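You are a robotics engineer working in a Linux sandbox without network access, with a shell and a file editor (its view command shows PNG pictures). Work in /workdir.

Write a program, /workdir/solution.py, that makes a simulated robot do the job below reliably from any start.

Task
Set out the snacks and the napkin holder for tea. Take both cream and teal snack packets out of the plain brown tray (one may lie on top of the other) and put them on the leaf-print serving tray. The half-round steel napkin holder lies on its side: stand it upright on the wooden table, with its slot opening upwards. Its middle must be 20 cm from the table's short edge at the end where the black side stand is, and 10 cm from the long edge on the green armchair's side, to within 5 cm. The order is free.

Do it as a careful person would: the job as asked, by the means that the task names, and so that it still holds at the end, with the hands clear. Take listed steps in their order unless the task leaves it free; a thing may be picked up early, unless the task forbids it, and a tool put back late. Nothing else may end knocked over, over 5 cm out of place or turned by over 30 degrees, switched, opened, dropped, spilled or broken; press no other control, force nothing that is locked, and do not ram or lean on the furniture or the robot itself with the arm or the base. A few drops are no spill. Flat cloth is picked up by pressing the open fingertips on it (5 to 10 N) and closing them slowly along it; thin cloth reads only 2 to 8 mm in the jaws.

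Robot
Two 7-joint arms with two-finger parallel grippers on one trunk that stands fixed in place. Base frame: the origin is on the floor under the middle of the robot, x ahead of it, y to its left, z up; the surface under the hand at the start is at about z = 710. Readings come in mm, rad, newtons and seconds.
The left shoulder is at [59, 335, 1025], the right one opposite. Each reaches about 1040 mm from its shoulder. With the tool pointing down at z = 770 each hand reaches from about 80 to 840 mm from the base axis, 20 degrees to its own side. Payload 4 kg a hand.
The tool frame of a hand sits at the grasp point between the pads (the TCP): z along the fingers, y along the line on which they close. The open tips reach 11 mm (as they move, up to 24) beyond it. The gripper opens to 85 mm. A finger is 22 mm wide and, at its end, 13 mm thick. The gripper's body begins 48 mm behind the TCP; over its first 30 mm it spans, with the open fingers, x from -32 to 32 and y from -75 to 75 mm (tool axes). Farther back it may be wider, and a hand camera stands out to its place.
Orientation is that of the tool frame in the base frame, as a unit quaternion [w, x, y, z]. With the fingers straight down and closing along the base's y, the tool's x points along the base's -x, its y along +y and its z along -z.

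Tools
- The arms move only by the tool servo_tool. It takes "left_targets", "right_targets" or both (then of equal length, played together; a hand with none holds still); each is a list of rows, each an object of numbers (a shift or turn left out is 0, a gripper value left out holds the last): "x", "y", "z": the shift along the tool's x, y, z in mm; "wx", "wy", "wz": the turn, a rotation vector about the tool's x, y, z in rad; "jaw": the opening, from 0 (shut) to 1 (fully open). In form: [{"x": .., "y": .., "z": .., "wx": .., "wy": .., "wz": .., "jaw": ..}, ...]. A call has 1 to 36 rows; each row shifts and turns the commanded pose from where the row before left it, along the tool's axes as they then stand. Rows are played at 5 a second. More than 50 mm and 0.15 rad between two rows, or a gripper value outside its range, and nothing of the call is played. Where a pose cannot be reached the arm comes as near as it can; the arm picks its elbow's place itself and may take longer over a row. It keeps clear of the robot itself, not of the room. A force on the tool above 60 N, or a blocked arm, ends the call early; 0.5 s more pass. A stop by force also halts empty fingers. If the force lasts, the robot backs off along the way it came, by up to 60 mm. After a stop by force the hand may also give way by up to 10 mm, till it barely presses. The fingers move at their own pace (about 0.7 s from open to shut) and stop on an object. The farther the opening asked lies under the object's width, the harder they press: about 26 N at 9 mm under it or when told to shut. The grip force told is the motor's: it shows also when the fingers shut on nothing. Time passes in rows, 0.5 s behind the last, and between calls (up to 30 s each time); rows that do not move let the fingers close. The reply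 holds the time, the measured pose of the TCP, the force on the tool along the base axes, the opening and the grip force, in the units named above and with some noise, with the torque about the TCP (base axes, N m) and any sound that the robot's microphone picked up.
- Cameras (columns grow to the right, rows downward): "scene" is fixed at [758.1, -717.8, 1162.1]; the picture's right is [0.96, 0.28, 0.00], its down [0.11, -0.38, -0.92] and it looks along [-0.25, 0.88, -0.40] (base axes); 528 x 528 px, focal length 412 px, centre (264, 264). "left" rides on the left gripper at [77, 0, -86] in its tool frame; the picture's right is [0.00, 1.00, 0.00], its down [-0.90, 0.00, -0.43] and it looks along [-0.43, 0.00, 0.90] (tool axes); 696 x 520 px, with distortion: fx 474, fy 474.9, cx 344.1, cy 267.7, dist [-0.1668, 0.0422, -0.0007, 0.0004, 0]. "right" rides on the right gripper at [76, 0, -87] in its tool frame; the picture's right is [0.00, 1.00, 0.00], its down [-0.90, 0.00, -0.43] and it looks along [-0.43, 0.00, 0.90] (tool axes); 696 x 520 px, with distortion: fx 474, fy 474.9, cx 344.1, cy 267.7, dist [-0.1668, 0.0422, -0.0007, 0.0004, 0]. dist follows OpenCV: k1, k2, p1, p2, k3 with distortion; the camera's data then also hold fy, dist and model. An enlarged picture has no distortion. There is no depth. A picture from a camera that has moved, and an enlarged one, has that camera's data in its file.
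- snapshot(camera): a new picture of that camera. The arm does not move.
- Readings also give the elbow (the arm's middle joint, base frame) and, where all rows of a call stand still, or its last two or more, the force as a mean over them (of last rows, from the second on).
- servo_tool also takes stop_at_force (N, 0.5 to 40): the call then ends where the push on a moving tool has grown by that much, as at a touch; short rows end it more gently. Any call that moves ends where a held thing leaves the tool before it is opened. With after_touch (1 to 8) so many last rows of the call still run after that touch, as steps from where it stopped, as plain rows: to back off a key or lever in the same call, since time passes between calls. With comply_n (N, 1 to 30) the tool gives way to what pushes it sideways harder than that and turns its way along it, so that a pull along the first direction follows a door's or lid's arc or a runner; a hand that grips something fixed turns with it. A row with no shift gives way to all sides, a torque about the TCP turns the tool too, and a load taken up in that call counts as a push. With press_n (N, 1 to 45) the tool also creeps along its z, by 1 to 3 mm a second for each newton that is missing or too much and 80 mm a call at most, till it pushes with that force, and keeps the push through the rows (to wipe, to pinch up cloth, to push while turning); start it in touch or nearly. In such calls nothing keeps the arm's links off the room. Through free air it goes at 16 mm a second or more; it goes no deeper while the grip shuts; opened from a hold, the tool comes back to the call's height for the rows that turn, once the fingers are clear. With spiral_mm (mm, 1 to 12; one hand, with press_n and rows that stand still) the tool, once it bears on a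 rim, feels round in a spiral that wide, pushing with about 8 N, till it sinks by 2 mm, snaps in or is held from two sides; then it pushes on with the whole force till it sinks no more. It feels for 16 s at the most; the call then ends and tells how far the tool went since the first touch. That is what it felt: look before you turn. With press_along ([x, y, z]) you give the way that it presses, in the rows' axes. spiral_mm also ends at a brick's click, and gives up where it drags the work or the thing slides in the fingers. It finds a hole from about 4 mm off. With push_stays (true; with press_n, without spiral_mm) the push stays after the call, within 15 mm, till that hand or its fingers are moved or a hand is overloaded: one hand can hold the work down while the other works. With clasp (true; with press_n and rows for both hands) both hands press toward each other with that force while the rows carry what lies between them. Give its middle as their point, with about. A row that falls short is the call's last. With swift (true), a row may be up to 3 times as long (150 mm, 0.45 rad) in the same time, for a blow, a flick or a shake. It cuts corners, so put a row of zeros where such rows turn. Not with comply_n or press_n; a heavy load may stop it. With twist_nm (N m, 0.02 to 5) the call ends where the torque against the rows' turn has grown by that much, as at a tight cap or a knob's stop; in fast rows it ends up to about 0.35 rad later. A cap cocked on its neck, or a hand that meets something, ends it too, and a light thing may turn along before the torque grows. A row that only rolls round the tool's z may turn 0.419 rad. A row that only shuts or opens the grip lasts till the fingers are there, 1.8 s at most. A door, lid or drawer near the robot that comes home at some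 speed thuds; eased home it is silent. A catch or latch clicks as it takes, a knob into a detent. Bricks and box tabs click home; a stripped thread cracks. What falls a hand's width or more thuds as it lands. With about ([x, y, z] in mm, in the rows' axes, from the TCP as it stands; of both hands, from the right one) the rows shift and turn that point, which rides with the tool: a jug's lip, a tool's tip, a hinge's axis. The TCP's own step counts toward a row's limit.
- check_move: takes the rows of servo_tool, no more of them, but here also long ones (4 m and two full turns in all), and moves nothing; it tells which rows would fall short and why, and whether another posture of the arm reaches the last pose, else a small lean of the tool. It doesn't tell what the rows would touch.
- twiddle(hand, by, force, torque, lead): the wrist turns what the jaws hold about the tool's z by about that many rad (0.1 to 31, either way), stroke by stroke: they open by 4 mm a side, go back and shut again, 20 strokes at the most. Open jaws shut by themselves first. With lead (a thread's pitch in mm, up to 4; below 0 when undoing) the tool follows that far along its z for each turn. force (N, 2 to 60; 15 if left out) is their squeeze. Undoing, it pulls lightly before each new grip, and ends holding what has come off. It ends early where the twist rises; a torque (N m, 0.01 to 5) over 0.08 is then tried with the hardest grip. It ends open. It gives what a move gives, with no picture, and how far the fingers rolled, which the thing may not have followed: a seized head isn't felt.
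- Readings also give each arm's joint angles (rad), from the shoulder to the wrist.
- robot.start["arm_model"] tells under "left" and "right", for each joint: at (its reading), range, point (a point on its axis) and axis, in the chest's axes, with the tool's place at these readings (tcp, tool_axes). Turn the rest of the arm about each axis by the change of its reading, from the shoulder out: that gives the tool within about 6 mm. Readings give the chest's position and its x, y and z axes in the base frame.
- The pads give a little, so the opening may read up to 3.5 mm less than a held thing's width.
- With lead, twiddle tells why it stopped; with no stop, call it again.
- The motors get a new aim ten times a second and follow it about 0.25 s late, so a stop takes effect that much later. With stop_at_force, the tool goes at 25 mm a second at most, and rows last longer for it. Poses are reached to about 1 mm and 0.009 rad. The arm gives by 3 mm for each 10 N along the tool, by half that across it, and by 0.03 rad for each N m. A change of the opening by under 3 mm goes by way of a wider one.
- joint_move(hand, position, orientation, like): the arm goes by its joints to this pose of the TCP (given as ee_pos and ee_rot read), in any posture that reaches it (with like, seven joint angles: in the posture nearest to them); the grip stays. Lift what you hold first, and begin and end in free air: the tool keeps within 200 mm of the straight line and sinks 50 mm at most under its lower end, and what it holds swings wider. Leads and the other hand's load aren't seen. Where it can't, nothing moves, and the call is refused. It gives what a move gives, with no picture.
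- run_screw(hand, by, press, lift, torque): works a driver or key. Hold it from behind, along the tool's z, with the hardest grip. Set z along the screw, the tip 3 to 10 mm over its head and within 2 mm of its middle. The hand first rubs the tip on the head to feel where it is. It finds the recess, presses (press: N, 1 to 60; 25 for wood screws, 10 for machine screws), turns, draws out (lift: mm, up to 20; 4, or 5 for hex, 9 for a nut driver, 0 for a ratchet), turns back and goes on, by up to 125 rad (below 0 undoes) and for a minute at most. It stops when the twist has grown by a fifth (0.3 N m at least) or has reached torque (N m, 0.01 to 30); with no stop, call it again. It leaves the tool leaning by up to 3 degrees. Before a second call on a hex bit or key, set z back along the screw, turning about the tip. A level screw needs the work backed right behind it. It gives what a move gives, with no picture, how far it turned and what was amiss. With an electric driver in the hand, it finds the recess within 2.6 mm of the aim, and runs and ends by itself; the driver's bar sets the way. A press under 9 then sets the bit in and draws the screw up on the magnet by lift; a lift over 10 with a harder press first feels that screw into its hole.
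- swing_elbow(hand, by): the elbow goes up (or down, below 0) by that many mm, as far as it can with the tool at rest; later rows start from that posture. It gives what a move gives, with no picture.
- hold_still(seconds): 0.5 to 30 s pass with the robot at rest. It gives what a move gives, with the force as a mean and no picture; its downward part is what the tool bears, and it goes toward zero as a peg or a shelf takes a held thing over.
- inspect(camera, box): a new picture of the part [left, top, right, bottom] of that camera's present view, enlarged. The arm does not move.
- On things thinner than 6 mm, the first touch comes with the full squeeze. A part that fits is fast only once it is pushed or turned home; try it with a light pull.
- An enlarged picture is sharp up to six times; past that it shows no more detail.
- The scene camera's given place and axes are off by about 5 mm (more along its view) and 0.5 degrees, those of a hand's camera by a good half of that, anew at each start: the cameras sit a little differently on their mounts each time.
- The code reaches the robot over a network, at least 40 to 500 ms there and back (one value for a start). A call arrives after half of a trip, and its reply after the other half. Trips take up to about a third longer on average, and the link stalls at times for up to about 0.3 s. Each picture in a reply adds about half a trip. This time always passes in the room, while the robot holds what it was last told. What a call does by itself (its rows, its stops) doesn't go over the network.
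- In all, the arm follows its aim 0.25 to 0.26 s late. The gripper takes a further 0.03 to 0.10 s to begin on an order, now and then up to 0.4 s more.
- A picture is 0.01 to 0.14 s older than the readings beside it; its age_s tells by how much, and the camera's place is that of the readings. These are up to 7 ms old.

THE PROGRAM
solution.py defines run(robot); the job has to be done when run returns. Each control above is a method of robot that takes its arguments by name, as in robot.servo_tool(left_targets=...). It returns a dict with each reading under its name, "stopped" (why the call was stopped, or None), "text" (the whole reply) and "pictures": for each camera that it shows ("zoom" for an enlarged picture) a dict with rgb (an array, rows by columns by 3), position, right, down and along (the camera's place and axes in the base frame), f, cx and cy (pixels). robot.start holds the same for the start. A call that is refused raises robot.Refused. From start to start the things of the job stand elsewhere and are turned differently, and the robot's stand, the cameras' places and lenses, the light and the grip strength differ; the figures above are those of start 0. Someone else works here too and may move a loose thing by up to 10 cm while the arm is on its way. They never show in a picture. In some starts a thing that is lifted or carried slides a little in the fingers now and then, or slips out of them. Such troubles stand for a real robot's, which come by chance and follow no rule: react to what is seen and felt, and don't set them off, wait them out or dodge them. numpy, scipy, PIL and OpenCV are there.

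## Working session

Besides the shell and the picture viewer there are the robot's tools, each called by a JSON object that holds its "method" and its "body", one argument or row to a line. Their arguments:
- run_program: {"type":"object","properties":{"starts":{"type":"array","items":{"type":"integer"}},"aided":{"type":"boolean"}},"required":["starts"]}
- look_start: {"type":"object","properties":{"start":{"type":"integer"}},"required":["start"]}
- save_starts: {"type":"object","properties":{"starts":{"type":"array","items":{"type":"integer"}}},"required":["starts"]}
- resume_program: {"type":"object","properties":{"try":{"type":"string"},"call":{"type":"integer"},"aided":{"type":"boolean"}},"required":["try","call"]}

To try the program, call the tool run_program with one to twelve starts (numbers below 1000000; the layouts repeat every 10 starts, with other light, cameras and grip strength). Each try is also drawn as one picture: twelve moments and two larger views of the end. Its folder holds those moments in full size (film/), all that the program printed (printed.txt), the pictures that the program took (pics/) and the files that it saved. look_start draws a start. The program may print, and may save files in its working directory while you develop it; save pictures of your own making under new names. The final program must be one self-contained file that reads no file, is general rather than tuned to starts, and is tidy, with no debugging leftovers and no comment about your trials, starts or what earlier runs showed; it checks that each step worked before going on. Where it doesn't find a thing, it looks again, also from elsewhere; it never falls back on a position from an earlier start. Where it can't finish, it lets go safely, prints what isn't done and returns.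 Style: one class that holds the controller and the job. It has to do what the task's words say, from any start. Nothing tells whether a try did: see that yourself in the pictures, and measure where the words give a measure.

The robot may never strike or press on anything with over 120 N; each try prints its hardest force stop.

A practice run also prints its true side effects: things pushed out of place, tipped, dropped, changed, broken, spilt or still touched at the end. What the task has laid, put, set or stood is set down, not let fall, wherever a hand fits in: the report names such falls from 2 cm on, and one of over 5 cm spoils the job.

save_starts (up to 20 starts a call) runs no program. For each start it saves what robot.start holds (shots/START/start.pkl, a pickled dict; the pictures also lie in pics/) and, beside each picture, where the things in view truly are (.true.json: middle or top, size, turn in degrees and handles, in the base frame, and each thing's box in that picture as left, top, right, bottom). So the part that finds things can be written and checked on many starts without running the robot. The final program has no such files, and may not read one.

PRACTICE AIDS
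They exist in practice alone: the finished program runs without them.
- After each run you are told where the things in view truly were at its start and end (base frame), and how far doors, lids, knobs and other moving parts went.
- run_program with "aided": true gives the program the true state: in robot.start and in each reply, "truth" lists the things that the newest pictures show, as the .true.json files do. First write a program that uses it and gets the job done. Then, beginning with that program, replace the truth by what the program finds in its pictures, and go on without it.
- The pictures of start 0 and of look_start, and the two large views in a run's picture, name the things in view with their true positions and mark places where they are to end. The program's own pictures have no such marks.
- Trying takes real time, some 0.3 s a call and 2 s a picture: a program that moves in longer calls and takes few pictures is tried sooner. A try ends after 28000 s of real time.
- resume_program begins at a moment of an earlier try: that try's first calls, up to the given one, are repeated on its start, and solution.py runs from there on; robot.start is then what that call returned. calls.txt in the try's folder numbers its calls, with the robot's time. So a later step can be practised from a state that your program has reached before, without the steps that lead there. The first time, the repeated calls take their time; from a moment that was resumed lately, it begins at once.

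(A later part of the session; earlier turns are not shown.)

{"method": "run_program", "body": {
  "starts": [4070,4071,4072,4073,4074,4075,4076,4077,4078,4079,4085,4086]
}}

```text
start 4070: the program ran to its end; ended at 306 s after 127 calls; force stops 0; side effects: none; picture: runs/033_start4070/film.png
truly, at the start (base frame, mm): snack packet middle [661.0, 178.0, 742.0], turned 89.0 degrees; serving tray top [436.0, -147.0, 713.0], turned -179.0 degrees; snack packet middle [661.0, 177.0, 723.0], turned 90.0 degrees; napkin holder middle [621.0, 304.0, 725.0], turned 39.0 degrees; leaf-print serving tray middle [436.0, -147.0, 718.0], turned -179.0 degrees; brown tray middle [722.0, 230.0, 731.0], turned -90.0 degrees; tea cup middle [776.0, 232.0, 743.0], turned 10.0 degrees; tea cup middle [824.0, 205.0, 743.0], turned 80.0 degrees; tea cup middle [820.0, 277.0, 743.0], turned -92.0 degrees; tea cup middle [866.0, 251.0, 743.0], turned 87.0 degrees
truly, at the end (base frame, mm): snack packet middle [340.0, -152.0, 725.0]; serving tray top [436.0, -147.0, 713.0], turned -179.0 degrees; snack packet middle [469.0, -157.0, 724.0]; napkin holder middle [885.0, -150.0, 748.0], turned -167.0 degrees; brown tray middle [722.0, 230.0, 731.0], turned -90.0 degrees; tea cup middle [776.0, 232.0, 743.0], turned 10.0 degrees; tea cup middle [820.0, 277.0, 743.0], turned -92.0 degrees; tea cup middle [824.0, 205.0, 743.0], turned 80.0 degrees; tea cup middle [866.0, 251.0, 743.0], turned 87.0 degrees
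Trying again: stopped in row 1 (left hand): the held thing left the tool
Trying again: the napkin holder is no longer where it was seen
Done: both packets are on the tray and the napkin holder stands at its place.

start 4071: the program ran to its end; ended at 342 s after 127 calls; force stops 0; side effects: none; picture: runs/033_start4071/film.png
truly, at the start (base frame, mm): snack packet middle [611.0, 178.0, 742.0], turned 89.0 degrees; serving tray top [326.0, -312.0, 713.0], turned -80.0 degrees; snack packet middle [611.0, 177.0, 723.0], turned 90.0 degrees; napkin holder middle [571.0, 304.0, 725.0], turned 39.0 degrees; brown tray middle [672.0, 230.0, 731.0], turned -90.0 degrees; tea cup middle [726.0, 232.0, 743.0], turned 10.0 degrees; leaf-print serving tray middle [326.0, -312.0, 718.0], turned -80.0 degrees; tea cup middle [774.0, 205.0, 743.0], turned 80.0 degrees; tea cup middle [770.0, 277.0, 743.0], turned -92.0 degrees; tea cup middle [816.0, 251.0, 743.0], turned 87.0 degrees
truly, at the end (base frame, mm): snack packet middle [352.0, -374.0, 724.0]; serving tray top [326.0, -312.0, 713.0], turned -80.0 degrees; snack packet middle [329.0, -253.0, 723.0]; napkin holder middle [838.0, -150.0, 748.0], turned -166.0 degrees; tea cup middle [726.0, 232.0, 743.0], turned 10.0 degrees; brown tray middle [672.0, 230.0, 731.0], turned -90.0 degrees; tea cup middle [770.0, 277.0, 743.0], turned -92.0 degrees; tea cup middle [774.0, 205.0, 743.0], turned 80.0 degrees; tea cup middle [816.0, 251.0, 743.0], turned 87.0 degrees
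Trying again: stopped in row 4 (left hand): the held thing left the tool
Trying again: stopped in row 4 (left hand): the held thing left the tool
Done: both packets are on the tray and the napkin holder stands at its place.

start 4072: the program ran to its end; ended at 277 s after 110 calls; force stops 0; side effects: none; picture: runs/033_start4072/film.png
truly, at the start (base frame, mm): snack packet middle [611.0, 228.0, 742.0], turned 89.0 degrees; serving tray top [380.0, -209.0, 713.0], turned 82.0 degrees; snack packet middle [611.0, 227.0, 723.0], turned 90.0 degrees; napkin holder middle [571.0, 354.0, 725.0], turned 39.0 degrees; leaf-print serving tray middle [380.0, -209.0, 718.0], turned 82.0 degrees; brown tray middle [672.0, 280.0, 731.0], turned -90.0 degrees; tea cup middle [726.0, 282.0, 743.0], turned 10.0 degrees; tea cup middle [770.0, 327.0, 743.0], turned -92.0 degrees; tea cup middle [774.0, 255.0, 743.0], turned 80.0 degrees
truly, at the end (base frame, mm): snack packet middle [367.0, -262.0, 728.0]; serving tray top [380.0, -209.0, 713.0], turned 82.0 degrees; snack packet middle [397.0, -124.0, 725.0]; napkin holder middle [835.0, -95.0, 748.0], turned -163.0 degrees; tea cup middle [726.0, 282.0, 743.0], turned 10.0 degrees; brown tray middle [672.0, 280.0, 731.0], turned -90.0 degrees; tea cup middle [774.0, 255.0, 743.0], turned 80.0 degrees; tea cup middle [770.0, 327.0, 743.0], turned -92.0 degrees; tea cup middle [816.0, 301.0, 743.0], turned 87.0 degrees
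Trying again: stopped in row 4 (left hand): the held thing left the tool
Done: both packets are on the tray and the napkin holder stands at its place.

start 4073: the program ran to its end; ended at 227 s after 94 calls; force stops 0; side effects: none; picture: runs/033_start4073/film.png
truly, at the start (base frame, mm): snack packet middle [661.0, 178.0, 742.0], turned 89.0 degrees; serving tray top [544.0, -134.0, 713.0], turned -177.0 degrees; snack packet middle [661.0, 177.0, 723.0], turned 90.0 degrees; napkin holder middle [621.0, 304.0, 725.0], turned 39.0 degrees; leaf-print serving tray middle [544.0, -134.0, 718.0], turned -177.0 degrees; brown tray middle [722.0, 230.0, 731.0], turned -90.0 degrees; tea cup middle [776.0, 232.0, 743.0], turned 10.0 degrees; tea cup middle [824.0, 205.0, 743.0], turned 80.0 degrees; tea cup middle [820.0, 277.0, 743.0], turned -92.0 degrees; tea cup middle [866.0, 251.0, 743.0], turned 87.0 degrees
truly, at the end (base frame, mm): snack packet middle [502.0, -134.0, 724.0]; serving tray top [544.0, -134.0, 713.0], turned -177.0 degrees; snack packet middle [628.0, -142.0, 725.0]; napkin holder middle [883.0, -151.0, 748.0], turned -167.0 degrees; brown tray middle [722.0, 230.0, 731.0], turned -90.0 degrees; tea cup middle [776.0, 232.0, 743.0], turned 10.0 degrees; tea cup middle [820.0, 277.0, 743.0], turned -92.0 degrees; tea cup middle [824.0, 205.0, 743.0], turned 80.0 degrees; leaf-print serving tray middle [544.0, -134.0, 718.0], turned -177.0 degrees; tea cup middle [866.0, 251.0, 743.0], turned 87.0 degrees
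Done: both packets are on the tray and the napkin holder stands at its place.

start 4074: the program ran to its end; ended at 255 s after 94 calls; force stops 0; side effects: none; picture: runs/033_start4074/film.png
truly, at the start (base frame, mm): snack packet middle [661.0, 178.0, 742.0], turned 89.0 degrees; serving tray top [399.0, -288.0, 713.0], turned -75.0 degrees; snack packet middle [661.0, 177.0, 723.0], turned 90.0 degrees; napkin holder middle [621.0, 304.0, 725.0], turned 39.0 degrees; leaf-print serving tray middle [399.0, -288.0, 718.0], turned -75.0 degrees; brown tray middle [722.0, 230.0, 731.0], turned -90.0 degrees; tea cup middle [776.0, 232.0, 743.0], turned 10.0 degrees; tea cup middle [820.0, 277.0, 743.0], turned -92.0 degrees; tea cup middle [824.0, 205.0, 743.0], turned 80.0 degrees; tea cup middle [866.0, 251.0, 743.0], turned 87.0 degrees
truly, at the end (base frame, mm): snack packet middle [422.0, -347.0, 727.0]; serving tray top [399.0, -288.0, 713.0], turned -75.0 degrees; snack packet middle [380.0, -226.0, 726.0]; napkin holder middle [886.0, -155.0, 748.0], turned -168.0 degrees; brown tray middle [722.0, 230.0, 731.0], turned -90.0 degrees; tea cup middle [776.0, 232.0, 743.0], turned 10.0 degrees; tea cup middle [820.0, 277.0, 743.0], turned -92.0 degrees; tea cup middle [824.0, 205.0, 743.0], turned 80.0 degrees; tea cup middle [866.0, 251.0, 743.0], turned 87.0 degrees
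Done: both packets are on the tray and the napkin holder stands at its place.

start 4075: the program ran to its end; ended at 268 s after 104 calls; force stops 0; side effects: none; picture: runs/033_start4075/film.png
truly, at the start (base frame, mm): snack packet middle [611.0, 178.0, 742.0], turned 89.0 degrees; serving tray top [315.0, -451.0, 713.0], turned -90.0 degrees; snack packet middle [611.0, 177.0, 723.0], turned 90.0 degrees; napkin holder middle [571.0, 304.0, 725.0], turned 39.0 degrees; placemat middle [657.0, -525.0, 710.0]; brown tray middle [672.0, 230.0, 731.0], turned -90.0 degrees; leaf-print serving tray middle [315.0, -451.0, 718.0], turned -90.0 degrees; tea cup middle [726.0, 232.0, 743.0], turned 10.0 degrees; tea cup middle [774.0, 205.0, 743.0], turned 80.0 degrees; tea cup middle [770.0, 277.0, 743.0], turned -92.0 degrees; tea cup middle [816.0, 251.0, 743.0], turned 87.0 degrees
truly, at the end (base frame, mm): snack packet middle [323.0, -517.0, 727.0]; serving tray top [315.0, -451.0, 713.0], turned -90.0 degrees; snack packet middle [320.0, -388.0, 725.0]; napkin holder middle [831.0, -152.0, 748.0], turned -167.0 degrees; tea cup middle [726.0, 232.0, 743.0], turned 10.0 degrees; brown tray middle [672.0, 230.0, 731.0], turned -90.0 degrees; tea cup middle [770.0, 277.0, 743.0], turned -92.0 degrees; tea cup middle [774.0, 205.0, 743.0], turned 80.0 degrees; tea cup middle [816.0, 251.0, 743.0], turned 87.0 degrees
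Trying again: the napkin holder is no longer where it was seen
Done: both packets are on the tray and the napkin holder stands at its place.

start 4076: the program ran to its end; ended at 331 s after 127 calls; force stops 0; side effects: none; picture: runs/033_start4076/film.png
truly, at the start (base frame, mm): snack packet middle [661.0, 228.0, 742.0], turned 89.0 degrees; serving tray top [366.0, -337.0, 713.0], turned -96.0 degrees; snack packet middle [661.0, 227.0, 723.0], turned 90.0 degrees; napkin holder middle [621.0, 354.0, 725.0], turned 39.0 degrees; brown tray middle [722.0, 280.0, 731.0], turned -90.0 degrees; tea cup middle [776.0, 282.0, 743.0], turned 10.0 degrees; tea cup middle [820.0, 327.0, 743.0], turned -92.0 degrees; tea cup middle [824.0, 255.0, 743.0], turned 80.0 degrees; leaf-print serving tray middle [366.0, -337.0, 718.0], turned -96.0 degrees; tea cup middle [866.0, 301.0, 743.0], turned 87.0 degrees
truly, at the end (base frame, mm): snack packet middle [364.0, -397.0, 727.0]; serving tray top [366.0, -337.0, 713.0], turned -96.0 degrees; snack packet middle [357.0, -256.0, 725.0]; napkin holder middle [881.0, -100.0, 748.0], turned -164.0 degrees; brown tray middle [722.0, 280.0, 731.0], turned -90.0 degrees; tea cup middle [776.0, 282.0, 743.0], turned 10.0 degrees; tea cup middle [824.0, 255.0, 743.0], turned 80.0 degrees; tea cup middle [820.0, 327.0, 743.0], turned -92.0 degrees
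Trying again: stopped in row 9 (left hand): the held thing left the tool
Trying again: stopped in row 12 (left hand): the held thing left the tool
Done: both packets are on the tray and the napkin holder stands at its place.

start 4077: the program ran to its end; ended at 267 s after 110 calls; force stops 0; side effects: none; picture: runs/033_start4077/film.png
truly, at the start (base frame, mm): snack packet middle [661.0, 178.0, 742.0], turned 89.0 degrees; serving tray top [437.0, -159.0, 713.0], turned 89.0 degrees; snack packet middle [661.0, 177.0, 723.0], turned 90.0 degrees; napkin holder middle [621.0, 304.0, 725.0], turned 39.0 degrees; leaf-print serving tray middle [437.0, -159.0, 718.0], turned 89.0 degrees; brown tray middle [722.0, 231.0, 731.0], turned -90.0 degrees; tea cup middle [776.0, 233.0, 743.0], turned 10.0 degrees; tea cup middle [820.0, 278.0, 743.0], turned -92.0 degrees; tea cup middle [824.0, 205.0, 743.0], turned 80.0 degrees; tea cup middle [865.0, 251.0, 743.0], turned 87.0 degrees
truly, at the end (base frame, mm): snack packet middle [456.0, -222.0, 725.0]; serving tray top [437.0, -159.0, 713.0], turned 89.0 degrees; snack packet middle [443.0, -90.0, 723.0]; napkin holder middle [885.0, -150.0, 748.0], turned -167.0 degrees; brown tray middle [722.0, 231.0, 731.0], turned -90.0 degrees; tea cup middle [776.0, 233.0, 743.0], turned 10.0 degrees; tea cup middle [820.0, 278.0, 743.0], turned -92.0 degrees; tea cup middle [824.0, 205.0, 743.0], turned 80.0 degrees; tea cup middle [865.0, 251.0, 743.0], turned 87.0 degrees
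Trying again: stopped in row 4 (left hand): the held thing left the tool
Done: both packets are on the tray and the napkin holder stands at its place.

start 4078: the program ran to its end; ended at 267 s after 108 calls; force stops 0; side effects: none; picture: runs/033_start4078/film.png
truly, at the start (base frame, mm): snack packet middle [611.0, 228.0, 742.0], turned 89.0 degrees; serving tray top [390.0, -161.0, 713.0], turned 88.0 degrees; snack packet middle [611.0, 227.0, 723.0], turned 90.0 degrees; napkin holder middle [571.0, 354.0, 725.0], turned 39.0 degrees; leaf-print serving tray middle [390.0, -161.0, 718.0], turned 88.0 degrees; brown tray middle [672.0, 280.0, 731.0], turned -90.0 degrees; tea cup middle [726.0, 282.0, 743.0], turned 10.0 degrees; tea cup middle [770.0, 327.0, 743.0], turned -92.0 degrees; tea cup middle [774.0, 255.0, 743.0], turned 80.0 degrees; tea cup middle [816.0, 301.0, 743.0], turned 87.0 degrees
truly, at the end (base frame, mm): snack packet middle [400.0, -226.0, 727.0]; snack packet middle [384.0, -101.0, 726.0]; napkin holder middle [836.0, -99.0, 748.0], turned -163.0 degrees; tea cup middle [726.0, 282.0, 743.0], turned 10.0 degrees; brown tray middle [672.0, 280.0, 731.0], turned -90.0 degrees; tea cup middle [774.0, 255.0, 743.0], turned 80.0 degrees; tea cup middle [770.0, 327.0, 743.0], turned -92.0 degrees; tea cup middle [816.0, 301.0, 743.0], turned 87.0 degrees
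Trying again: stopped in row 6 (left hand): the held thing left the tool
Done: both packets are on the tray and the napkin holder stands at its place.

start 4079: the program ran to its end; ended at 238 s after 94 calls; force stops 0; side effects: none; picture: runs/033_start4079/film.png
truly, at the start (base frame, mm): snack packet middle [611.0, 228.0, 742.0], turned 89.0 degrees; serving tray top [342.0, -347.0, 713.0], turned -78.0 degrees; snack packet middle [611.0, 227.0, 723.0], turned 90.0 degrees; napkin holder middle [571.0, 354.0, 725.0], turned 39.0 degrees; leaf-print serving tray middle [342.0, -347.0, 718.0], turned -78.0 degrees; brown tray middle [672.0, 280.0, 731.0], turned -90.0 degrees; tea cup middle [726.0, 282.0, 743.0], turned 10.0 degrees; tea cup middle [774.0, 255.0, 743.0], turned 80.0 degrees; placemat middle [657.0, -475.0, 710.0]; tea cup middle [770.0, 327.0, 743.0], turned -92.0 degrees; tea cup middle [816.0, 301.0, 743.0], turned 87.0 degrees
truly, at the end (base frame, mm): snack packet middle [360.0, -406.0, 727.0]; serving tray top [342.0, -347.0, 713.0], turned -78.0 degrees; snack packet middle [342.0, -283.0, 725.0]; napkin holder middle [836.0, -99.0, 748.0], turned -163.0 degrees; tea cup middle [726.0, 282.0, 743.0], turned 10.0 degrees; brown tray middle [672.0, 280.0, 731.0], turned -90.0 degrees; tea cup middle [774.0, 255.0, 743.0], turned 80.0 degrees; tea cup middle [770.0, 327.0, 743.0], turned -92.0 degrees; tea cup middle [816.0, 301.0, 743.0], turned 87.0 degrees
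Done: both packets are on the tray and the napkin holder stands at its place.

start 4085: the program ran to its end; ended at 255 s after 104 calls; force stops 0; side effects: none; picture: runs/033_start4085/film.png
truly, at the start (base frame, mm): snack packet middle [611.0, 178.0, 742.0], turned 89.0 degrees; serving tray top [315.0, -451.0, 713.0], turned -90.0 degrees; snack packet middle [611.0, 177.0, 723.0], turned 90.0 degrees; napkin holder middle [571.0, 304.0, 725.0], turned 39.0 degrees; brown tray middle [672.0, 230.0, 731.0], turned -90.0 degrees; tea cup middle [726.0, 232.0, 743.0], turned 10.0 degrees; tea cup middle [774.0, 205.0, 743.0], turned 80.0 degrees; tea cup middle [770.0, 277.0, 743.0], turned -92.0 degrees; tea cup middle [816.0, 251.0, 743.0], turned 87.0 degrees; leaf-print serving tray middle [315.0, -451.0, 718.0], turned -90.0 degrees
truly, at the end (base frame, mm): snack packet middle [320.0, -516.0, 723.0]; serving tray top [315.0, -451.0, 713.0], turned -90.0 degrees; snack packet middle [315.0, -385.0, 725.0]; napkin holder middle [833.0, -150.0, 748.0], turned -166.0 degrees; tea cup middle [726.0, 232.0, 743.0], turned 10.0 degrees; brown tray middle [672.0, 230.0, 731.0], turned -90.0 degrees; tea cup middle [770.0, 277.0, 743.0], turned -92.0 degrees; tea cup middle [774.0, 205.0, 743.0], turned 80.0 degrees; tea cup middle [816.0, 251.0, 743.0], turned 87.0 degrees
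Trying again: the napkin holder is no longer where it was seen
Done: both packets are on the tray and the napkin holder stands at its place.

start 4086: the program ran to its end; ended at 261 s after 108 calls; force stops 0; side effects: none; picture: runs/033_start4086/film.png
truly, at the start (base frame, mm): snack packet middle [661.0, 228.0, 742.0], turned 89.0 degrees; serving tray top [366.0, -337.0, 713.0], turned -96.0 degrees; snack packet middle [661.0, 227.0, 723.0], turned 90.0 degrees; napkin holder middle [621.0, 354.0, 725.0], turned 39.0 degrees; brown tray middle [722.0, 280.0, 731.0], turned -90.0 degrees; tea cup middle [776.0, 282.0, 743.0], turned 10.0 degrees; leaf-print serving tray middle [366.0, -337.0, 718.0], turned -96.0 degrees; tea cup middle [824.0, 255.0, 743.0], turned 80.0 degrees; tea cup middle [820.0, 327.0, 743.0], turned -92.0 degrees; tea cup middle [866.0, 301.0, 743.0], turned 87.0 degrees
truly, at the end (base frame, mm): snack packet middle [372.0, -395.0, 725.0]; serving tray top [366.0, -337.0, 713.0], turned -96.0 degrees; snack packet middle [360.0, -254.0, 724.0]; napkin holder middle [882.0, -106.0, 748.0], turned -165.0 degrees; brown tray middle [722.0, 280.0, 731.0], turned -90.0 degrees; tea cup middle [776.0, 282.0, 743.0], turned 10.0 degrees; tea cup middle [824.0, 255.0, 743.0], turned 80.0 degrees; tea cup middle [820.0, 327.0, 743.0], turned -92.0 degrees
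Trying again: the napkin holder is no longer where it was seen
Done: both packets are on the tray and the napkin holder stands at its place.
```

```bash
cd /workdir; wc -l dev/main.py; sed -n 1,330p dev/main.py
```

```text
869 dev/main.py
"""Set out the snack packets and the napkin holder for tea.

Each soft packet is pinched from above, carried low and laid on the leaf-print tray. Then one
hand picks the napkin holder up across its base and top; the other takes it over by its two
faces and stands it at the place measured from the table's corner. Each step begins with a fresh
look and is repeated until its result is seen, so what has slipped or been moved is taken up anew.
All places come from the hand cameras; lengths are in mm and angles in degrees.
"""
from collections import namedtuple

import cv2
import numpy as np
from scipy.spatial.transform import Rotation

UP = np.array([0.0, 0.0, 1.0])
TABLE = 710.0                       # height of the table top
SAFE = 880.0                        # an empty hand travels at least this high
OPEN = 85.0
SHOULDER = {"left": np.array([59.0, 335.0, 1025.0]), "right": np.array([59.0, -335.0, 1025.0])}
OTHER, SIDE = {"left": "right", "right": "left"}, {"left": 1, "right": -1}
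UPPER_ARM, FOREARM, HAND = 421.0, 314.0, 310.0
WRIST_REACH = 705.0
CAMERA, CAMERA_SLANT = np.array([77.0, 0.0, -86.0]), 25.5
HOLDER_HEIGHT, HOLDER_THICKNESS, PACKET_THICKNESS = 76.0, 23.0, 18.0
PACKET_RING = 70 * np.array([[np.cos(a), np.sin(a), 0] for a in np.linspace(0, 2 * np.pi, 19)])
PINCHED, RELEASE = 6.0, (24, 42, 60)   # openings that hold a packet's fold and let it go

# Places to look down on; together they cover the side stand and the table within reach.
STAND_VIEW, MIDDLE_VIEW, FAR_VIEW = (620, 250), (420, -300), (800, -100)
VIEWS = [STAND_VIEW, (560, -20), MIDDLE_VIEW, FAR_VIEW, (720, -440), (380, -580), (760, 220)]
WATCH_POST = np.array([520.0, -580.0, 1030.0])   # the right hand watches the tray from here
HANDOVER = np.array([690.0, -120.0, 802.0])
GIVING_TURN = {"left": 0, "right": 180}          # puts the holder's arch on top at the handover

Load = namedtuple("Load", "thing hand position attitude")   # with a pose to put it back at


def rectangle(a, b, length, width, rounding=0.0):
    """Signed distance from a rectangle round the origin."""
    a, b = np.abs(a) - length / 2 + rounding, np.abs(b) - width / 2 + rounding
    outside = np.hypot(np.maximum(a, 0), np.maximum(b, 0))
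    return outside + np.minimum(np.maximum(a, b), 0) - rounding


def tray_outline(a, b):
    return rectangle(a, b, 345, 195, 55)


def holder_outline(a, b):
    return np.maximum(np.hypot(a, b - 41) - 79, b - HOLDER_HEIGHT / 2)


# What things look like from above. A part is (layer, weight, signed distance from its outline).
# height: over the table; span: half the pattern's size; grain: mm per cell; need: the least
# scores in the rough search and in the fine one.
SHAPES = {
    "corner": dict(
        height=0, span=280, grain=4, need=(1.1, 1.1), turns=range(-20, 21, 5), edged=True,
        parts=[("wood", 1, lambda a, b: rectangle(a + 900, b + 900, 1800, 1800, 30))]),
    "tray": dict(
        height=15, span=215, grain=4, need=(0.62, 0.78), turns=range(0, 180, 5), edged=True,
        parts=[("leaf", 1, tray_outline), ("teal", 1, tray_outline),
               ("print", 0.6, tray_outline), ("wood", -0.5, tray_outline)]),
    "lying": dict(
        height=25, span=100, grain=2, need=(0.85, 0.85), turns=range(0, 360, 5), edged=True,
        parts=[("pale", 0.5, holder_outline)]),
    "leaning": dict(
        height=42, span=100, grain=2, need=(0.72, 0.72), turns=range(0, 360, 5), edged=True,
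        parts=[("pale", 0.5, holder_outline)]),
    "upright": dict(
        height=8, span=100, grain=2, need=(0.77, 0.82), turns=range(0, 180, 5), edged=True,
        parts=[("wood", -0.5, lambda a, b: rectangle(a, b, 158, 23))]),
    "packet": dict(
        height=25, span=100, grain=2.5, need=(0.32, 0.32), turns=range(0, 360, 10), edged=False,
        parts=[("teal", 1, lambda a, b: rectangle(a, b + 33, 128, 26)),
               ("cream", 0.35, lambda a, b: rectangle(a, b - 15, 128, 70))]),
}


def holder_rim():
    """Points round the lying holder's base and arch, and the way outwards at each."""
    angles = np.linspace(-1.45, 1.45, 48)
    arch = np.column_stack([np.sin(angles), -np.cos(angles), 0 * angles])
    base = np.array([(a, HOLDER_HEIGHT / 2, 0) for a in np.linspace(-72, 72, 32)])
    return np.vstack([79 * arch + [0, 41, 0], base]), np.vstack([arch, [(0, 1, 0)] * len(base)])


def wrap(angle, period=360):
    return (angle + period / 2) % period - period / 2


def direction(angle):
    return np.array([np.cos(np.radians(angle)), np.sin(np.radians(angle)), 0.0])


def bearing(vector):
    return np.degrees(np.arctan2(vector[1], vector[0]))


def at_height(point, z):
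    return np.array([point[0], point[1], z], float)


def apart(one, other):
    return np.hypot(one[0] - other[0], one[1] - other[1])


def attitude(heading, lean=0.0, roll=0.0):
    """Fingers down, the camera's side towards heading, then leaning that way and rolled."""
    leaning = Rotation.from_euler("ZXY", [heading, 180, lean], degrees=True)
    return (leaning * Rotation.from_euler("X", roll, degrees=True)).as_matrix()


def level(turn):
    return Rotation.from_euler("z", turn, degrees=True).as_matrix()


def tip_length(opening):
    """How far the fingertips reach beyond the TCP."""
    return 24 - 57.15 * (0.9947 - np.sqrt(1 - (opening / 114.3 - 0.1028) ** 2))


class TeaSetter:
    """The controller and the job. A step that goes wrong raises RuntimeError."""

    def __init__(self, robot):
        self.robot = robot
        self.state = robot.start
        self.corner = None          # the table's corner and the way of its short edge
        self.tray = None            # the leaf-print tray's middle and the way of its long side
        self.load = None            # what a hand holds
        self.last_held = {}         # where the holder, and a packet not yet served, were last held
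        self.holder_set = False     # whether the holder has been set down at its place
        self.peeks = 2              # how often a served packet may yet be lifted to look beneath

    # ------------------------------------------------------------------ moving

    def call(self, control, **arguments):
        try:
            reply = getattr(self.robot, control)(**arguments)
        except self.robot.Refused as refusal:
            raise RuntimeError(f"{control} was refused: {refusal}") from None
        if "left_ee_pos" in reply:
            self.state = reply
        return reply

    def pose(self, hand):
        w, x, y, z = self.state[hand + "_ee_rot"]
        position = np.array(self.state[hand + "_ee_pos"], float)
        return position, Rotation.from_quat([x, y, z, w]).as_matrix()

    def holds(self, hand):
        return self.load is not None and self.load.hand == hand

    def follow(self, hand, way, touch=None):
        """Play a row for each (position, attitude, opening); True if a touch ended the move."""
        guard = {"stop_at_force": touch} if touch else {}
        for first in range(0, len(way), 36):
            rows, (p, R) = [], self.pose(hand)
            for q, Q, opening in way[first:first + 36]:
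                change = [*(R.T @ (q - p)), *Rotation.from_matrix(R.T @ Q).as_rotvec()]
                rows.append(dict(zip(("x", "y", "z", "wx", "wy", "wz"), map(float, change))))
                if opening is not None:
                    rows[-1]["jaw"] = float(opening / OPEN)
                p, R = q, Q
            stopped = self.call("servo_tool", **{hand + "_targets": rows}, **guard)["stopped"]
            if self.holds(hand):
                self.last_held[self.load.thing] = self.pose(hand)[0]
            if stopped and touch and "as was asked" in stopped:
                return True
            if stopped:
                if "left the tool" in stopped:
                    self.load = None
                raise RuntimeError(stopped.split(";")[0])
        return False

    @staticmethod
    def twist(hand, p, heading):
        """How far the wrist is rolled from the middle of its range."""
        return wrap(heading - bearing(p - SHOULDER[hand]))

    def unfold(self, hand, p, R):
        """An attitude as its swing from straight down and a heading within the wrist's range."""
        axis = np.cross(-UP, R[:, 2])
        size = np.linalg.norm(axis)
        swing = axis * np.arctan2(size, -R[2, 2]) / max(size, 1e-9)
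        heading = bearing(Rotation.from_rotvec(-swing).apply(R[:, 0]))
        return swing, bearing(p - SHOULDER[hand]) + self.twist(hand, p, heading)

    def move(self, hand, p, R=None, opening=None, step=40, touch=None):
        """Go along a straight line; True if a touch ended the move."""
        start, now = self.pose(hand)
        swing, heading = self.unfold(hand, start, now)
        swing_end, heading_end = (swing, heading) if R is None else self.unfold(hand, p, R)
        turn = np.hypot(np.radians(heading_end - heading), np.linalg.norm(swing_end - swing))
        count = int(max(np.linalg.norm(p - start) / step, turn / 0.12)) + 1
        way = []
        for share in np.minimum(np.arange(1, count + 2) / count, 1):
            tilt = Rotation.from_rotvec(swing + (swing_end - swing) * share).as_matrix()
            turned = attitude(heading + (heading_end - heading) * share)
            way.append((start + (p - start) * share, tilt @ turned, opening))
        touched = self.follow(hand, way, touch)
        if not touched and np.linalg.norm(self.pose(hand)[0] - p) > 12:
            raise RuntimeError(f"the {hand} hand fell short of its aim")
        return touched

    def grip(self, hand, *openings):
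        """Move the fingers through these openings and tell the one reached."""
        self.follow(hand, [(*self.pose(hand), opening) for opening in openings])
        return self.state[hand + "_opening"]

    def weigh(self, hand, seconds):
        return -self.call("hold_still", seconds=seconds)[hand + "_mean force"][2]

    def back_off(self, hand, distance):
        p, R = self.pose(hand)
        self.move(hand, p - distance * R[:, 2], step=20)

    def elbow_up(self, hand, p, R):
        """Joint angles near this pose with the elbow high, away from the wall and the table."""
        wrist = p - HAND * R[:, 2] - SHOULDER[hand]
        reach = min(np.linalg.norm(wrist), UPPER_ARM + FOREARM - 5)
        elbow = np.arccos((reach ** 2 - UPPER_ARM ** 2 - FOREARM ** 2) / (2 * UPPER_ARM * FOREARM))
        shoulder = (np.arctan2(np.hypot(*wrist[:2]), wrist[2])
                    - np.arctan2(FOREARM * np.sin(elbow), UPPER_ARM + FOREARM * np.cos(elbow)))
        pitch = np.pi - np.arctan2(R[:, 2] @ direction(bearing(wrist)), -R[2, 2])
        roll = wrap(self.unfold(hand, p, R)[1] - bearing(wrist))
        swivel, roll = np.radians([bearing(wrist), roll]) * (-1 if hand == "left" else 1)
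        return [float(q) for q in (swivel, shoulder, 0, elbow, 0, pitch - shoulder - elbow, roll)]

    def travel(self, hand, p, R):
        """Take an empty hand through the free air to a pose, and open it."""
        here, now = self.pose(hand)
        if np.linalg.norm(here - p) > 5 or Rotation.from_matrix(now.T @ R).magnitude() > 0.05:
            if here[2] < SAFE - 10:
                self.move(hand, at_height(here, SAFE))
            x, y, z, w = map(float, Rotation.from_matrix(R).as_quat())
            try:
                self.call("joint_move", hand=hand, position=p.tolist(), orientation=[w, x, y, z],
                          like=self.elbow_up(hand, p, R))
            except RuntimeError:
                self.move(hand, p, R)
        if np.linalg.norm(self.pose(hand)[0] - p) > 12:
            raise RuntimeError(f"the {hand} hand did not get through")
        if self.state[hand + "_opening"] < OPEN - 3:
            self.grip(hand, OPEN)

    @staticmethod
    def nearer_hand(point):
        return min(SHOULDER, key=lambda hand: apart(SHOULDER[hand], point))

    def easy_heading(self, hand, p, heading, period=180):
        """Of the headings that are alike for a grasp, the one easiest on the wrist."""
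        return bearing(p - SHOULDER[hand]) + wrap(self.twist(hand, p, heading), period)

    @staticmethod
    def lean_for(hand, p, heading):
        """The least lean with which the hand reaches p."""
        for lean in range(42):
            wrist = p - HAND * attitude(heading, lean)[:, 2]
            if np.linalg.norm(wrist - SHOULDER[hand]) <= WRIST_REACH:
                break
        return lean

    @staticmethod
    def within_reach(hand, p, R):
        """The place nearest to p that the hand reaches in this attitude."""
        wrist = p - HAND * R[:, 2] - SHOULDER[hand]
        return p - wrist * max(1 - (WRIST_REACH + 15) / np.linalg.norm(wrist), 0)

    def view_pose(self, hand, spot):
        """The pose in which the hand's camera looks straight down, as near as it can over spot."""
        out = at_height(spot, 0) - at_height(SHOULDER[hand], 0)
        heading = bearing(out)
        camera = SHOULDER[hand] + direction(heading) * np.clip(np.linalg.norm(out), 330, 775)
        R = attitude(heading, CAMERA_SLANT)
        return at_height(camera, TABLE + 490) - R @ CAMERA, R

    def park(self, hand):
        """The left hand waits over the side stand, the right one at its post, facing the tray."""
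        if hand == "left":
            self.travel(hand, *self.view_pose(hand, STAND_VIEW))
            return
        target = at_height(self.tray[0] if self.tray else MIDDLE_VIEW, TABLE)
        slant = np.degrees(np.arctan2(apart(target, WATCH_POST) + 60, WATCH_POST[2] + 100 - TABLE))
        self.travel(hand, WATCH_POST, attitude(bearing(WATCH_POST - target), 22 - slant))

    def make_room(self, hand, place):
        """Park the other hand if it is in the way of this one's going to place."""
        if SIDE[hand] * (place[1] - self.pose(OTHER[hand])[0][1]) < 300:
            self.park(OTHER[hand])

    def set_down(self, hand, p, R, openings, retreat=70):
        """Lower the load till it rests, at most to p, open through openings and draw back."""
        self.move(hand, p, R, step=4, touch=5)
        self.grip(hand, *openings)
        self.load = None
        self.back_off(hand, retreat)

    def let_go(self):
        """After a mishap: free the empty hands, and put a load back where it can rest."""
        for hand in SHOULDER:
            if self.pose(hand)[0][2] < SAFE - 60 and not self.holds(hand):
                self.grip(hand, min(self.state[hand + "_opening"] + 30, OPEN))
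                self.back_off(hand, 110)
        if self.load:
            _, hand, p, R = self.load
            try:
                self.make_room(hand, p)
                self.move(hand, at_height(self.pose(hand)[0], p[2] + 70))
                self.move(hand, p + 70 * UP, R)
            except RuntimeError:
                p, R = at_height(self.pose(hand)[0], p[2]), None
            if self.load:
                self.set_down(hand, p, R, [min(self.state[hand + "_opening"] + 35, OPEN)])

    # ------------------------------------------------------------------ seeing

    @staticmethod
    def project(picture, points):
        ray = points - picture["position"]
        depth = np.maximum(ray @ picture["along"], 1e-3)
        x, y = ray @ picture["right"] / depth, ray @ picture["down"] / depth
        k1, k2, p1, p2, k3 = picture.get("dist", np.zeros(5))
        r2 = np.minimum(x * x + y * y, 2.0)
        gain = 1 + r2 * (k1 + r2 * (k2 + r2 * k3))
        x, y = (x * gain + 2 * p1 * x * y + p2 * (r2 + 2 * x * x),
                y * gain + 2 * p2 * x * y + p1 * (r2 + 2 * y * y))
        return (np.float32(picture["cx"] + picture["f"] * x),
                np.float32(picture["cy"] + picture.get("fy", picture["f"]) * y))
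```

```bash
cd /workdir; sed -n 330,620p dev/main.py
```

```text
                np.float32(picture["cy"] + picture.get("fy", picture["f"]) * y))

    def blank(self, picture, points):
        """Leave out the part of the picture that these points enclose."""
        outline = np.int32(np.column_stack(self.project(picture, points)))
        cv2.fillConvexPoly(picture["free"], cv2.convexHull(outline), 0)

    def picture(self, hand):
        """A picture from the hand, with a mask of what its open fingers leave free."""
        picture = dict(self.call("snapshot", camera=hand)["pictures"][hand])
        picture["tool"] = p, R = self.pose(hand)
        picture["free"] = np.ones(picture["rgb"].shape[:2], np.uint8)
        for side in (-1, 1):
            finger = np.array([(x, side * y, z) for x in (-15, 15)
                               for y, z in ((39, 14), (56, 14), (36, -35), (85, -35))])
            self.blank(picture, p + finger @ R.T)
        return picture

    def look(self, spot):
        """Look down on spot with the nearer hand."""
        hand = self.nearer_hand(spot)
        p, R = self.view_pose(hand, spot)
        self.make_room(hand, p)
        self.travel(hand, p, R)
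        return self.picture(hand)

    def sample(self, picture, points, blur):
        """The colours at these points of the room, and whether they are in view."""
        u, v = self.project(picture, points)
        image = np.float32(cv2.GaussianBlur(picture["rgb"], (0, 0), blur))
        return (cv2.remap(image, u, v, cv2.INTER_LINEAR, borderMode=cv2.BORDER_REPLICATE),
                cv2.remap(picture["free"], u, v, cv2.INTER_NEAREST))

    def plan(self, picture, centre, cells, grain):
        """The picture as a map of the level plane round centre; columns are x and rows y."""
        x, y = np.meshgrid(*[np.arange(-cells, cells + 1) * grain] * 2)
        blur = 0.4 * grain * picture["f"] / np.linalg.norm(picture["position"] - centre)
        return self.sample(picture, centre + np.dstack([x, y, 0 * x]), max(blur, 0.7))

    def layers(self, picture, centre, cells, grain):
        """Maps of the colours that matter and of the way edges run; zero where nothing is seen."""
        image, seen = self.plan(picture, centre, cells, grain)
        tone = np.log(image + 4)
        red, blue, light = tone[..., 0] - tone[..., 1], tone[..., 2] - tone[..., 1], image[..., 1]
        brightest = cv2.dilate(light * seen, np.ones((int(50 / grain),) * 2, np.uint8))
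        teal = (red < -0.55) & (blue > -0.3) & (light > np.clip(0.35 * brightest, 35, 70))
        gap = np.ones((int(14 / grain) | 1,) * 2, np.uint8)
        masks = {
            "wood": (red > 0.22) & (red - blue > 0.8),
            "pale": (np.abs(red) < 0.2) & (light > 45),
            "cream": ((red > -0.5) & (red < 0.2)) * np.clip((light - 40) / 120, 0, 1),
            "leaf": cv2.morphologyEx(np.uint8((red < -0.15) & (light < 90) & ~teal),
                                     cv2.MORPH_CLOSE, gap),
        }
        layers = {name: (mask - 0.5) * seen for name, mask in masks.items()}
        layers["teal"] = cv2.morphologyEx(np.uint8(teal), cv2.MORPH_CLOSE, gap) * seen
        gx, gy = (cv2.Sobel(np.log(image + 15), cv2.CV_32F, *way) / 8 for way in ((1, 0), (0, 1)))
        weight = cv2.erode(seen, None) / ((gx * gx + gy * gy).sum(2) + 0.004)
        layers["cos"] = (gx * gx - gy * gy).sum(2) * weight
        layers["sin"] = (2 * gx * gy).sum(2) * weight
        layers["print"] = np.hypot(layers["cos"], layers["sin"]) - 0.3 * seen
        return {name: np.float32(layer) for name, layer in layers.items()}

    def scan(self, picture, shape, centre, radius, grain, turns):
        """The shape's best score and turn at each place of a grid round centre."""
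        cells, steps = int(shape["span"] / grain), int(radius / grain)
        layers = self.layers(picture, centre, cells + steps, grain)
        x, y = np.meshgrid(*[np.arange(-cells, cells + 1) * grain] * 2)
        best, best_turn = np.zeros((2, 2 * steps + 1, 2 * steps + 1))
        for turn in turns:
            c, s, _ = direction(turn)
            patterns = []
            for layer, weight, outline in shape["parts"]:
                distance = outline(c * x + s * y, c * y - s * x)
                inside = np.clip(0.5 - distance / grain, 0, 1) * (distance > -100)
                around = np.clip(0.5 + distance / grain, 0, 1) * (distance < 12)
                patterns.append((layer, weight * (inside / inside.sum() - around / around.sum())))
            if shape["edged"]:
                gy, gx = np.gradient(distance, grain)
                line = np.exp(-0.5 * (distance / grain) ** 2)
                line /= line.sum()
                patterns += [("cos", line * (gx * gx - gy * gy)), ("sin", line * 2 * gx * gy)]
            score = sum(cv2.matchTemplate(layers[name], np.float32(pattern), cv2.TM_CCORR)
                        for name, pattern in patterns)
            best_turn[score > best] = turn
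            best = np.maximum(best, score)
        x, y = np.meshgrid(*[np.arange(-steps, steps + 1) * grain] * 2)
        return best.ravel(), best_turn.ravel(), centre + np.c_[x.ravel(), y.ravel(), 0 * x.ravel()]

    def find(self, picture, name, near=None, radius=340, most=1):
        """The (middle, turn) of things of that shape in the picture, the best first."""
        shape, picture, found = SHAPES[name], dict(picture, free=picture["free"].copy()), []
        grain = shape["grain"]
        centre = at_height(picture["position"] if near is None else near, TABLE + shape["height"])
        while len(found) < most:
            score, turns, places = self.scan(picture, shape, centre, radius, grain, shape["turns"])
            for other, _ in found:
                score[apart(places.T, other) < 60] = 0
            if score.max() < shape["need"][0]:
                break
            score, turns, places = self.scan(picture, shape, places[score.argmax()], 3 * grain,
                                             grain / 2.5, turns[score.argmax()] + np.arange(-4, 5))
            if score.max() < shape["need"][1]:
                break
            found.append((places[score.argmax()], turns[score.argmax()]))
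            self.blank(picture, found[-1][0] + PACKET_RING)
        return found

    def refind_packet(self, hand, near):
        found = self.find(self.picture(hand), "packet", near, 190, most=2)
        if not found:
            raise RuntimeError("the snack packet is no longer where it was seen")
        return min(found, key=lambda packet: apart(packet[0], near))

    def rim_score(self, pictures, middles, axes, gap):
        """How well the holder's silhouette, at each of these poses, follows the pictures' edges."""
        points, outward = (part @ axes.transpose(0, 2, 1) for part in holder_rim())
        points, score = points + middles[:, None], 0
        for picture in pictures:
            # Towards the camera it is the lower face that borders on the background.
            facing = np.sign(((picture["position"] - points) * outward).sum(2, keepdims=True))
            rim = points - facing * HOLDER_THICKNESS / 2 * axes[:, None, :, 2]
            both = np.concatenate([rim - gap * outward, rim + gap * outward])
            colours, seen = self.sample(picture, both, 0.6 + gap / 2)
            inner, outer = np.split(np.log(colours + 10), 2)
            step = np.linalg.norm(inner - outer, axis=2)
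            tint = [np.abs(side[..., 0] - side[..., 2]) for side in (inner, outer)]
            fit = step / (step + 0.25) + np.clip(tint[1] - tint[0], -0.5, 0.5)
            score = score + (fit * np.split(seen, 2)[1]).mean(1) / len(pictures)
        return score

    def fit_holder(self, pictures, middle, axes, shift, turn):
        """The holder's middle and axes, searched for within shift and turn along its own axes."""
        chance = np.random.default_rng(0)
        mean, spread = np.zeros(6), np.diag(np.r_[shift, np.radians(turn)] ** 2)
        for gap in np.geomspace(7, 1, 24):
            poses = chance.multivariate_normal(mean, spread, 500)
            score = self.rim_score(pictures, middle + poses[:, :3] @ axes.T,
                                   axes @ Rotation.from_rotvec(poses[:, 3:]).as_matrix(), gap)
            best = poses[np.argsort(score)[-50:]]
            mean, spread = best.mean(0), 0.6 * spread + 0.5 * np.cov(best.T)
        if score.max() < 0.55:
            raise RuntimeError("the napkin holder is no longer where it was seen")
        return middle + axes @ mean[:3], axes @ Rotation.from_rotvec(mean[3:]).as_matrix()

    def search_tray(self, first):
        """Look at one spot after the other until the leaf-print tray is seen."""
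        for spot in [first] + VIEWS[1:]:
            picture = self.look(spot)
            for found in self.find(picture, "tray"):
                return found, picture
        raise RuntimeError("the leaf-print tray is nowhere to be seen")

    def search_corner(self):
        """The table's corner between the side stand and the armchair: no wood lies beyond it."""
        for spot in (FAR_VIEW, (780, -20), (700, -200), (760, 120)):
            picture = self.look(spot)
            for corner, turn in self.find(picture, "corner", most=3):
                beyond = self.layers(picture, corner + 170 * direction(turn + 45), 25, 4)
                if np.mean(beyond["wood"] > 0) < 0.1:
                    return corner, turn
        raise RuntimeError("the table's corner is nowhere to be seen")

    def camera_offset(self, pictures):
        """How far to the tool's y side things seem to be, going by the two open fingertips."""
        y, z = np.meshgrid(np.arange(-70, 70.1, 0.25), np.arange(-20, 20, 0.25))
        edges = 1.0
        for picture in pictures:
            p, R = picture["tool"]
            image, _ = self.sample(picture, p + np.dstack([0 * y + 11, y, z]) @ R.T, 1.2)
            slope = np.abs(np.gradient(np.log(image + 10), axis=1)).sum(2)
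            edges = np.minimum(edges, slope / (slope + 0.1))
        one = np.pad(edges[:, :180], ((0, 0), (80, 80)), mode="mean")
        mirrored = edges[:, ::-1][:, :180]
        score = cv2.matchTemplate(np.float32(one), np.float32(mirrored), cv2.TM_CCOEFF_NORMED)
        return (score.argmax() - 80) / 8

    def survey(self):
        self.corner = self.corner or self.search_corner()
        self.tray = self.tray or self.search_tray(MIDDLE_VIEW)[0]

    def table_point(self, from_long_edge, from_short_edge):
        corner, turn = self.corner
        return corner - from_long_edge * direction(turn) - from_short_edge * direction(turn + 90)

    def beyond_table(self, point):
        """How far the point is past the table's short edge, towards the side stand."""
        return (point - self.corner[0]) @ direction(self.corner[1] + 90)

    def way_to_table(self, point):
        """The shift, if any, that takes a load from the side stand to well over the table."""
        return -max(self.beyond_table(point) + 70, 0) * direction(self.corner[1] + 90)

    def on_tray(self, point):
        """The point's place along and across the tray."""
        middle, turn = self.tray
        return (point - middle) @ direction(turn), (point - middle) @ direction(turn + 90)

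    # ------------------------------------------------------------------ the napkin holder

    def holder_step(self):
        """True if the holder is seen to stand where it was set; else take it a step further."""
        self.survey()
        goal = self.table_point(100, 200)
        upright, middle, turn = self.find_holder()
        if upright and self.holder_set and apart(middle, goal) < 35:
            return True
        self.holder_set = False
        givers = [hand for hand in SHOULDER if apart(middle, SHOULDER[hand]) < WRIST_REACH
                  and abs(self.twist(hand, middle, turn + GIVING_TURN[hand])) < 160]
        if upright:
            self.stand(self.take_standing(middle, turn), goal)
        elif givers:
            self.stand(self.pass_over(givers[0], middle, turn), goal)
        else:
            self.bring_near(middle, turn)
        return False

    def find_holder(self):
        """Whether the holder stands, its middle and its turn."""
        last, nearby = self.last_held.get("holder"), []
        for spot in ([] if last is None else [last, last - [110, 60, 0]]) + VIEWS:
            picture = self.look(spot)
            for found in self.find(picture, "lying"):
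                return (False, *found)
            if last is not None and apart(picture["position"], last) < 200:
                nearby.append(picture)
                for middle, turn in self.find(picture, "upright", last, 120):
                    if tray_outline(*self.on_tray(middle)) > 20:
                        return True, middle, turn
        for picture in nearby:
            for found in self.find(picture, "leaning", last, 200):
                return (False, *found)
        raise RuntimeError("the napkin holder is nowhere to be seen")

    def take_lying(self, hand, middle, turn, heading, lean=0):
        """Grip the lying holder across its base and top, however it is tilted, and lift it."""
        self.make_room(hand, middle)
        R, pictures = attitude(heading, lean), []
        for go, side in ((self.travel, 70), (self.move, -70)):
            go(hand, self.within_reach(hand, middle - 170 * R[:, 2] + side * R[:, 1], R), R)
            pictures.append(self.picture(hand))
        middle, axes = self.fit_holder(pictures, middle, level(turn), (12, 12, 18), (14, 14, 7))
        if middle[2] < TABLE + 22 and axes[2, 2] > np.cos(np.radians(8)):
            middle, axes = at_height(middle, TABLE + 14), level(bearing(axes[:, 0]))
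        grip = attitude(heading - turn, lean)
        for nudge in (0, 3, -3):
            self.move(hand, middle - 70 * (axes @ grip)[:, 2], axes @ grip, step=30)
            pictures.append(self.picture(hand))
            middle, axes = self.fit_holder(pictures[-1:], middle, axes, (5, 5, 0), (0, 0, 3))
            R, normal = axes @ grip, axes[:, 2]
            tips = (middle + (nudge - self.camera_offset(pictures)) * R[:, 1]
                    - (8 - 11 * np.sin(np.radians(lean))) * normal)
            p = tips - tip_length(HOLDER_HEIGHT) * R[:, 2]
            self.move(hand, p + 32 * normal, R, step=20)
            self.move(hand, p, R, step=4, touch=4)
            if (self.pose(hand)[0] - p) @ normal < 8:
                break
        else:
            raise RuntimeError("the fingers do not get down beside the napkin holder")
        if self.grip(hand, 76, 68, 60) < HOLDER_HEIGHT - 8:
            raise RuntimeError("the fingers missed the napkin holder")
        self.load = Load("holder", hand, *self.pose(hand))
        self.carry(hand, at_height(p, max(TABLE + 85, p[2] + 45)), step=15)

    def carry(self, hand, p, R=None, step=35):
        """Move with the holder and check that it is still between the fingers."""
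        width = self.state[hand + "_opening"]
        self.move(hand, p, R, step=step)
        if self.state[hand + "_opening"] < width - 8:
            self.load = None
            raise RuntimeError("the napkin holder slipped out")

    @staticmethod
    def face_grip(middle, axes):
        """A hand's pose on the holder's faces; axes: along its base, its up, across."""
        slant = np.sqrt(0.5)
        R = axes @ np.array([[slant, 0, slant], [slant, 0, -slant], [0, 1, 0]])
        return middle + axes @ [-48, -3, 0], R

    def standing_grip(self, place, heading):
        along = direction(heading)
        axes = np.column_stack([along, UP, np.cross(along, UP)])
        return self.face_grip(at_height(place, TABLE + HOLDER_HEIGHT / 2), axes)

    def close_on_faces(self, hand, p, R):
        self.move(hand, p - 45 * R[:, 2], R, opening=52)
        self.move(hand, p, R, step=5, touch=5)
        if np.linalg.norm(self.pose(hand)[0] - p) > 12:
            raise RuntimeError("a finger met the napkin holder's edge")
        if not 16 < self.grip(hand, 34, 21, 8) < 32:
```

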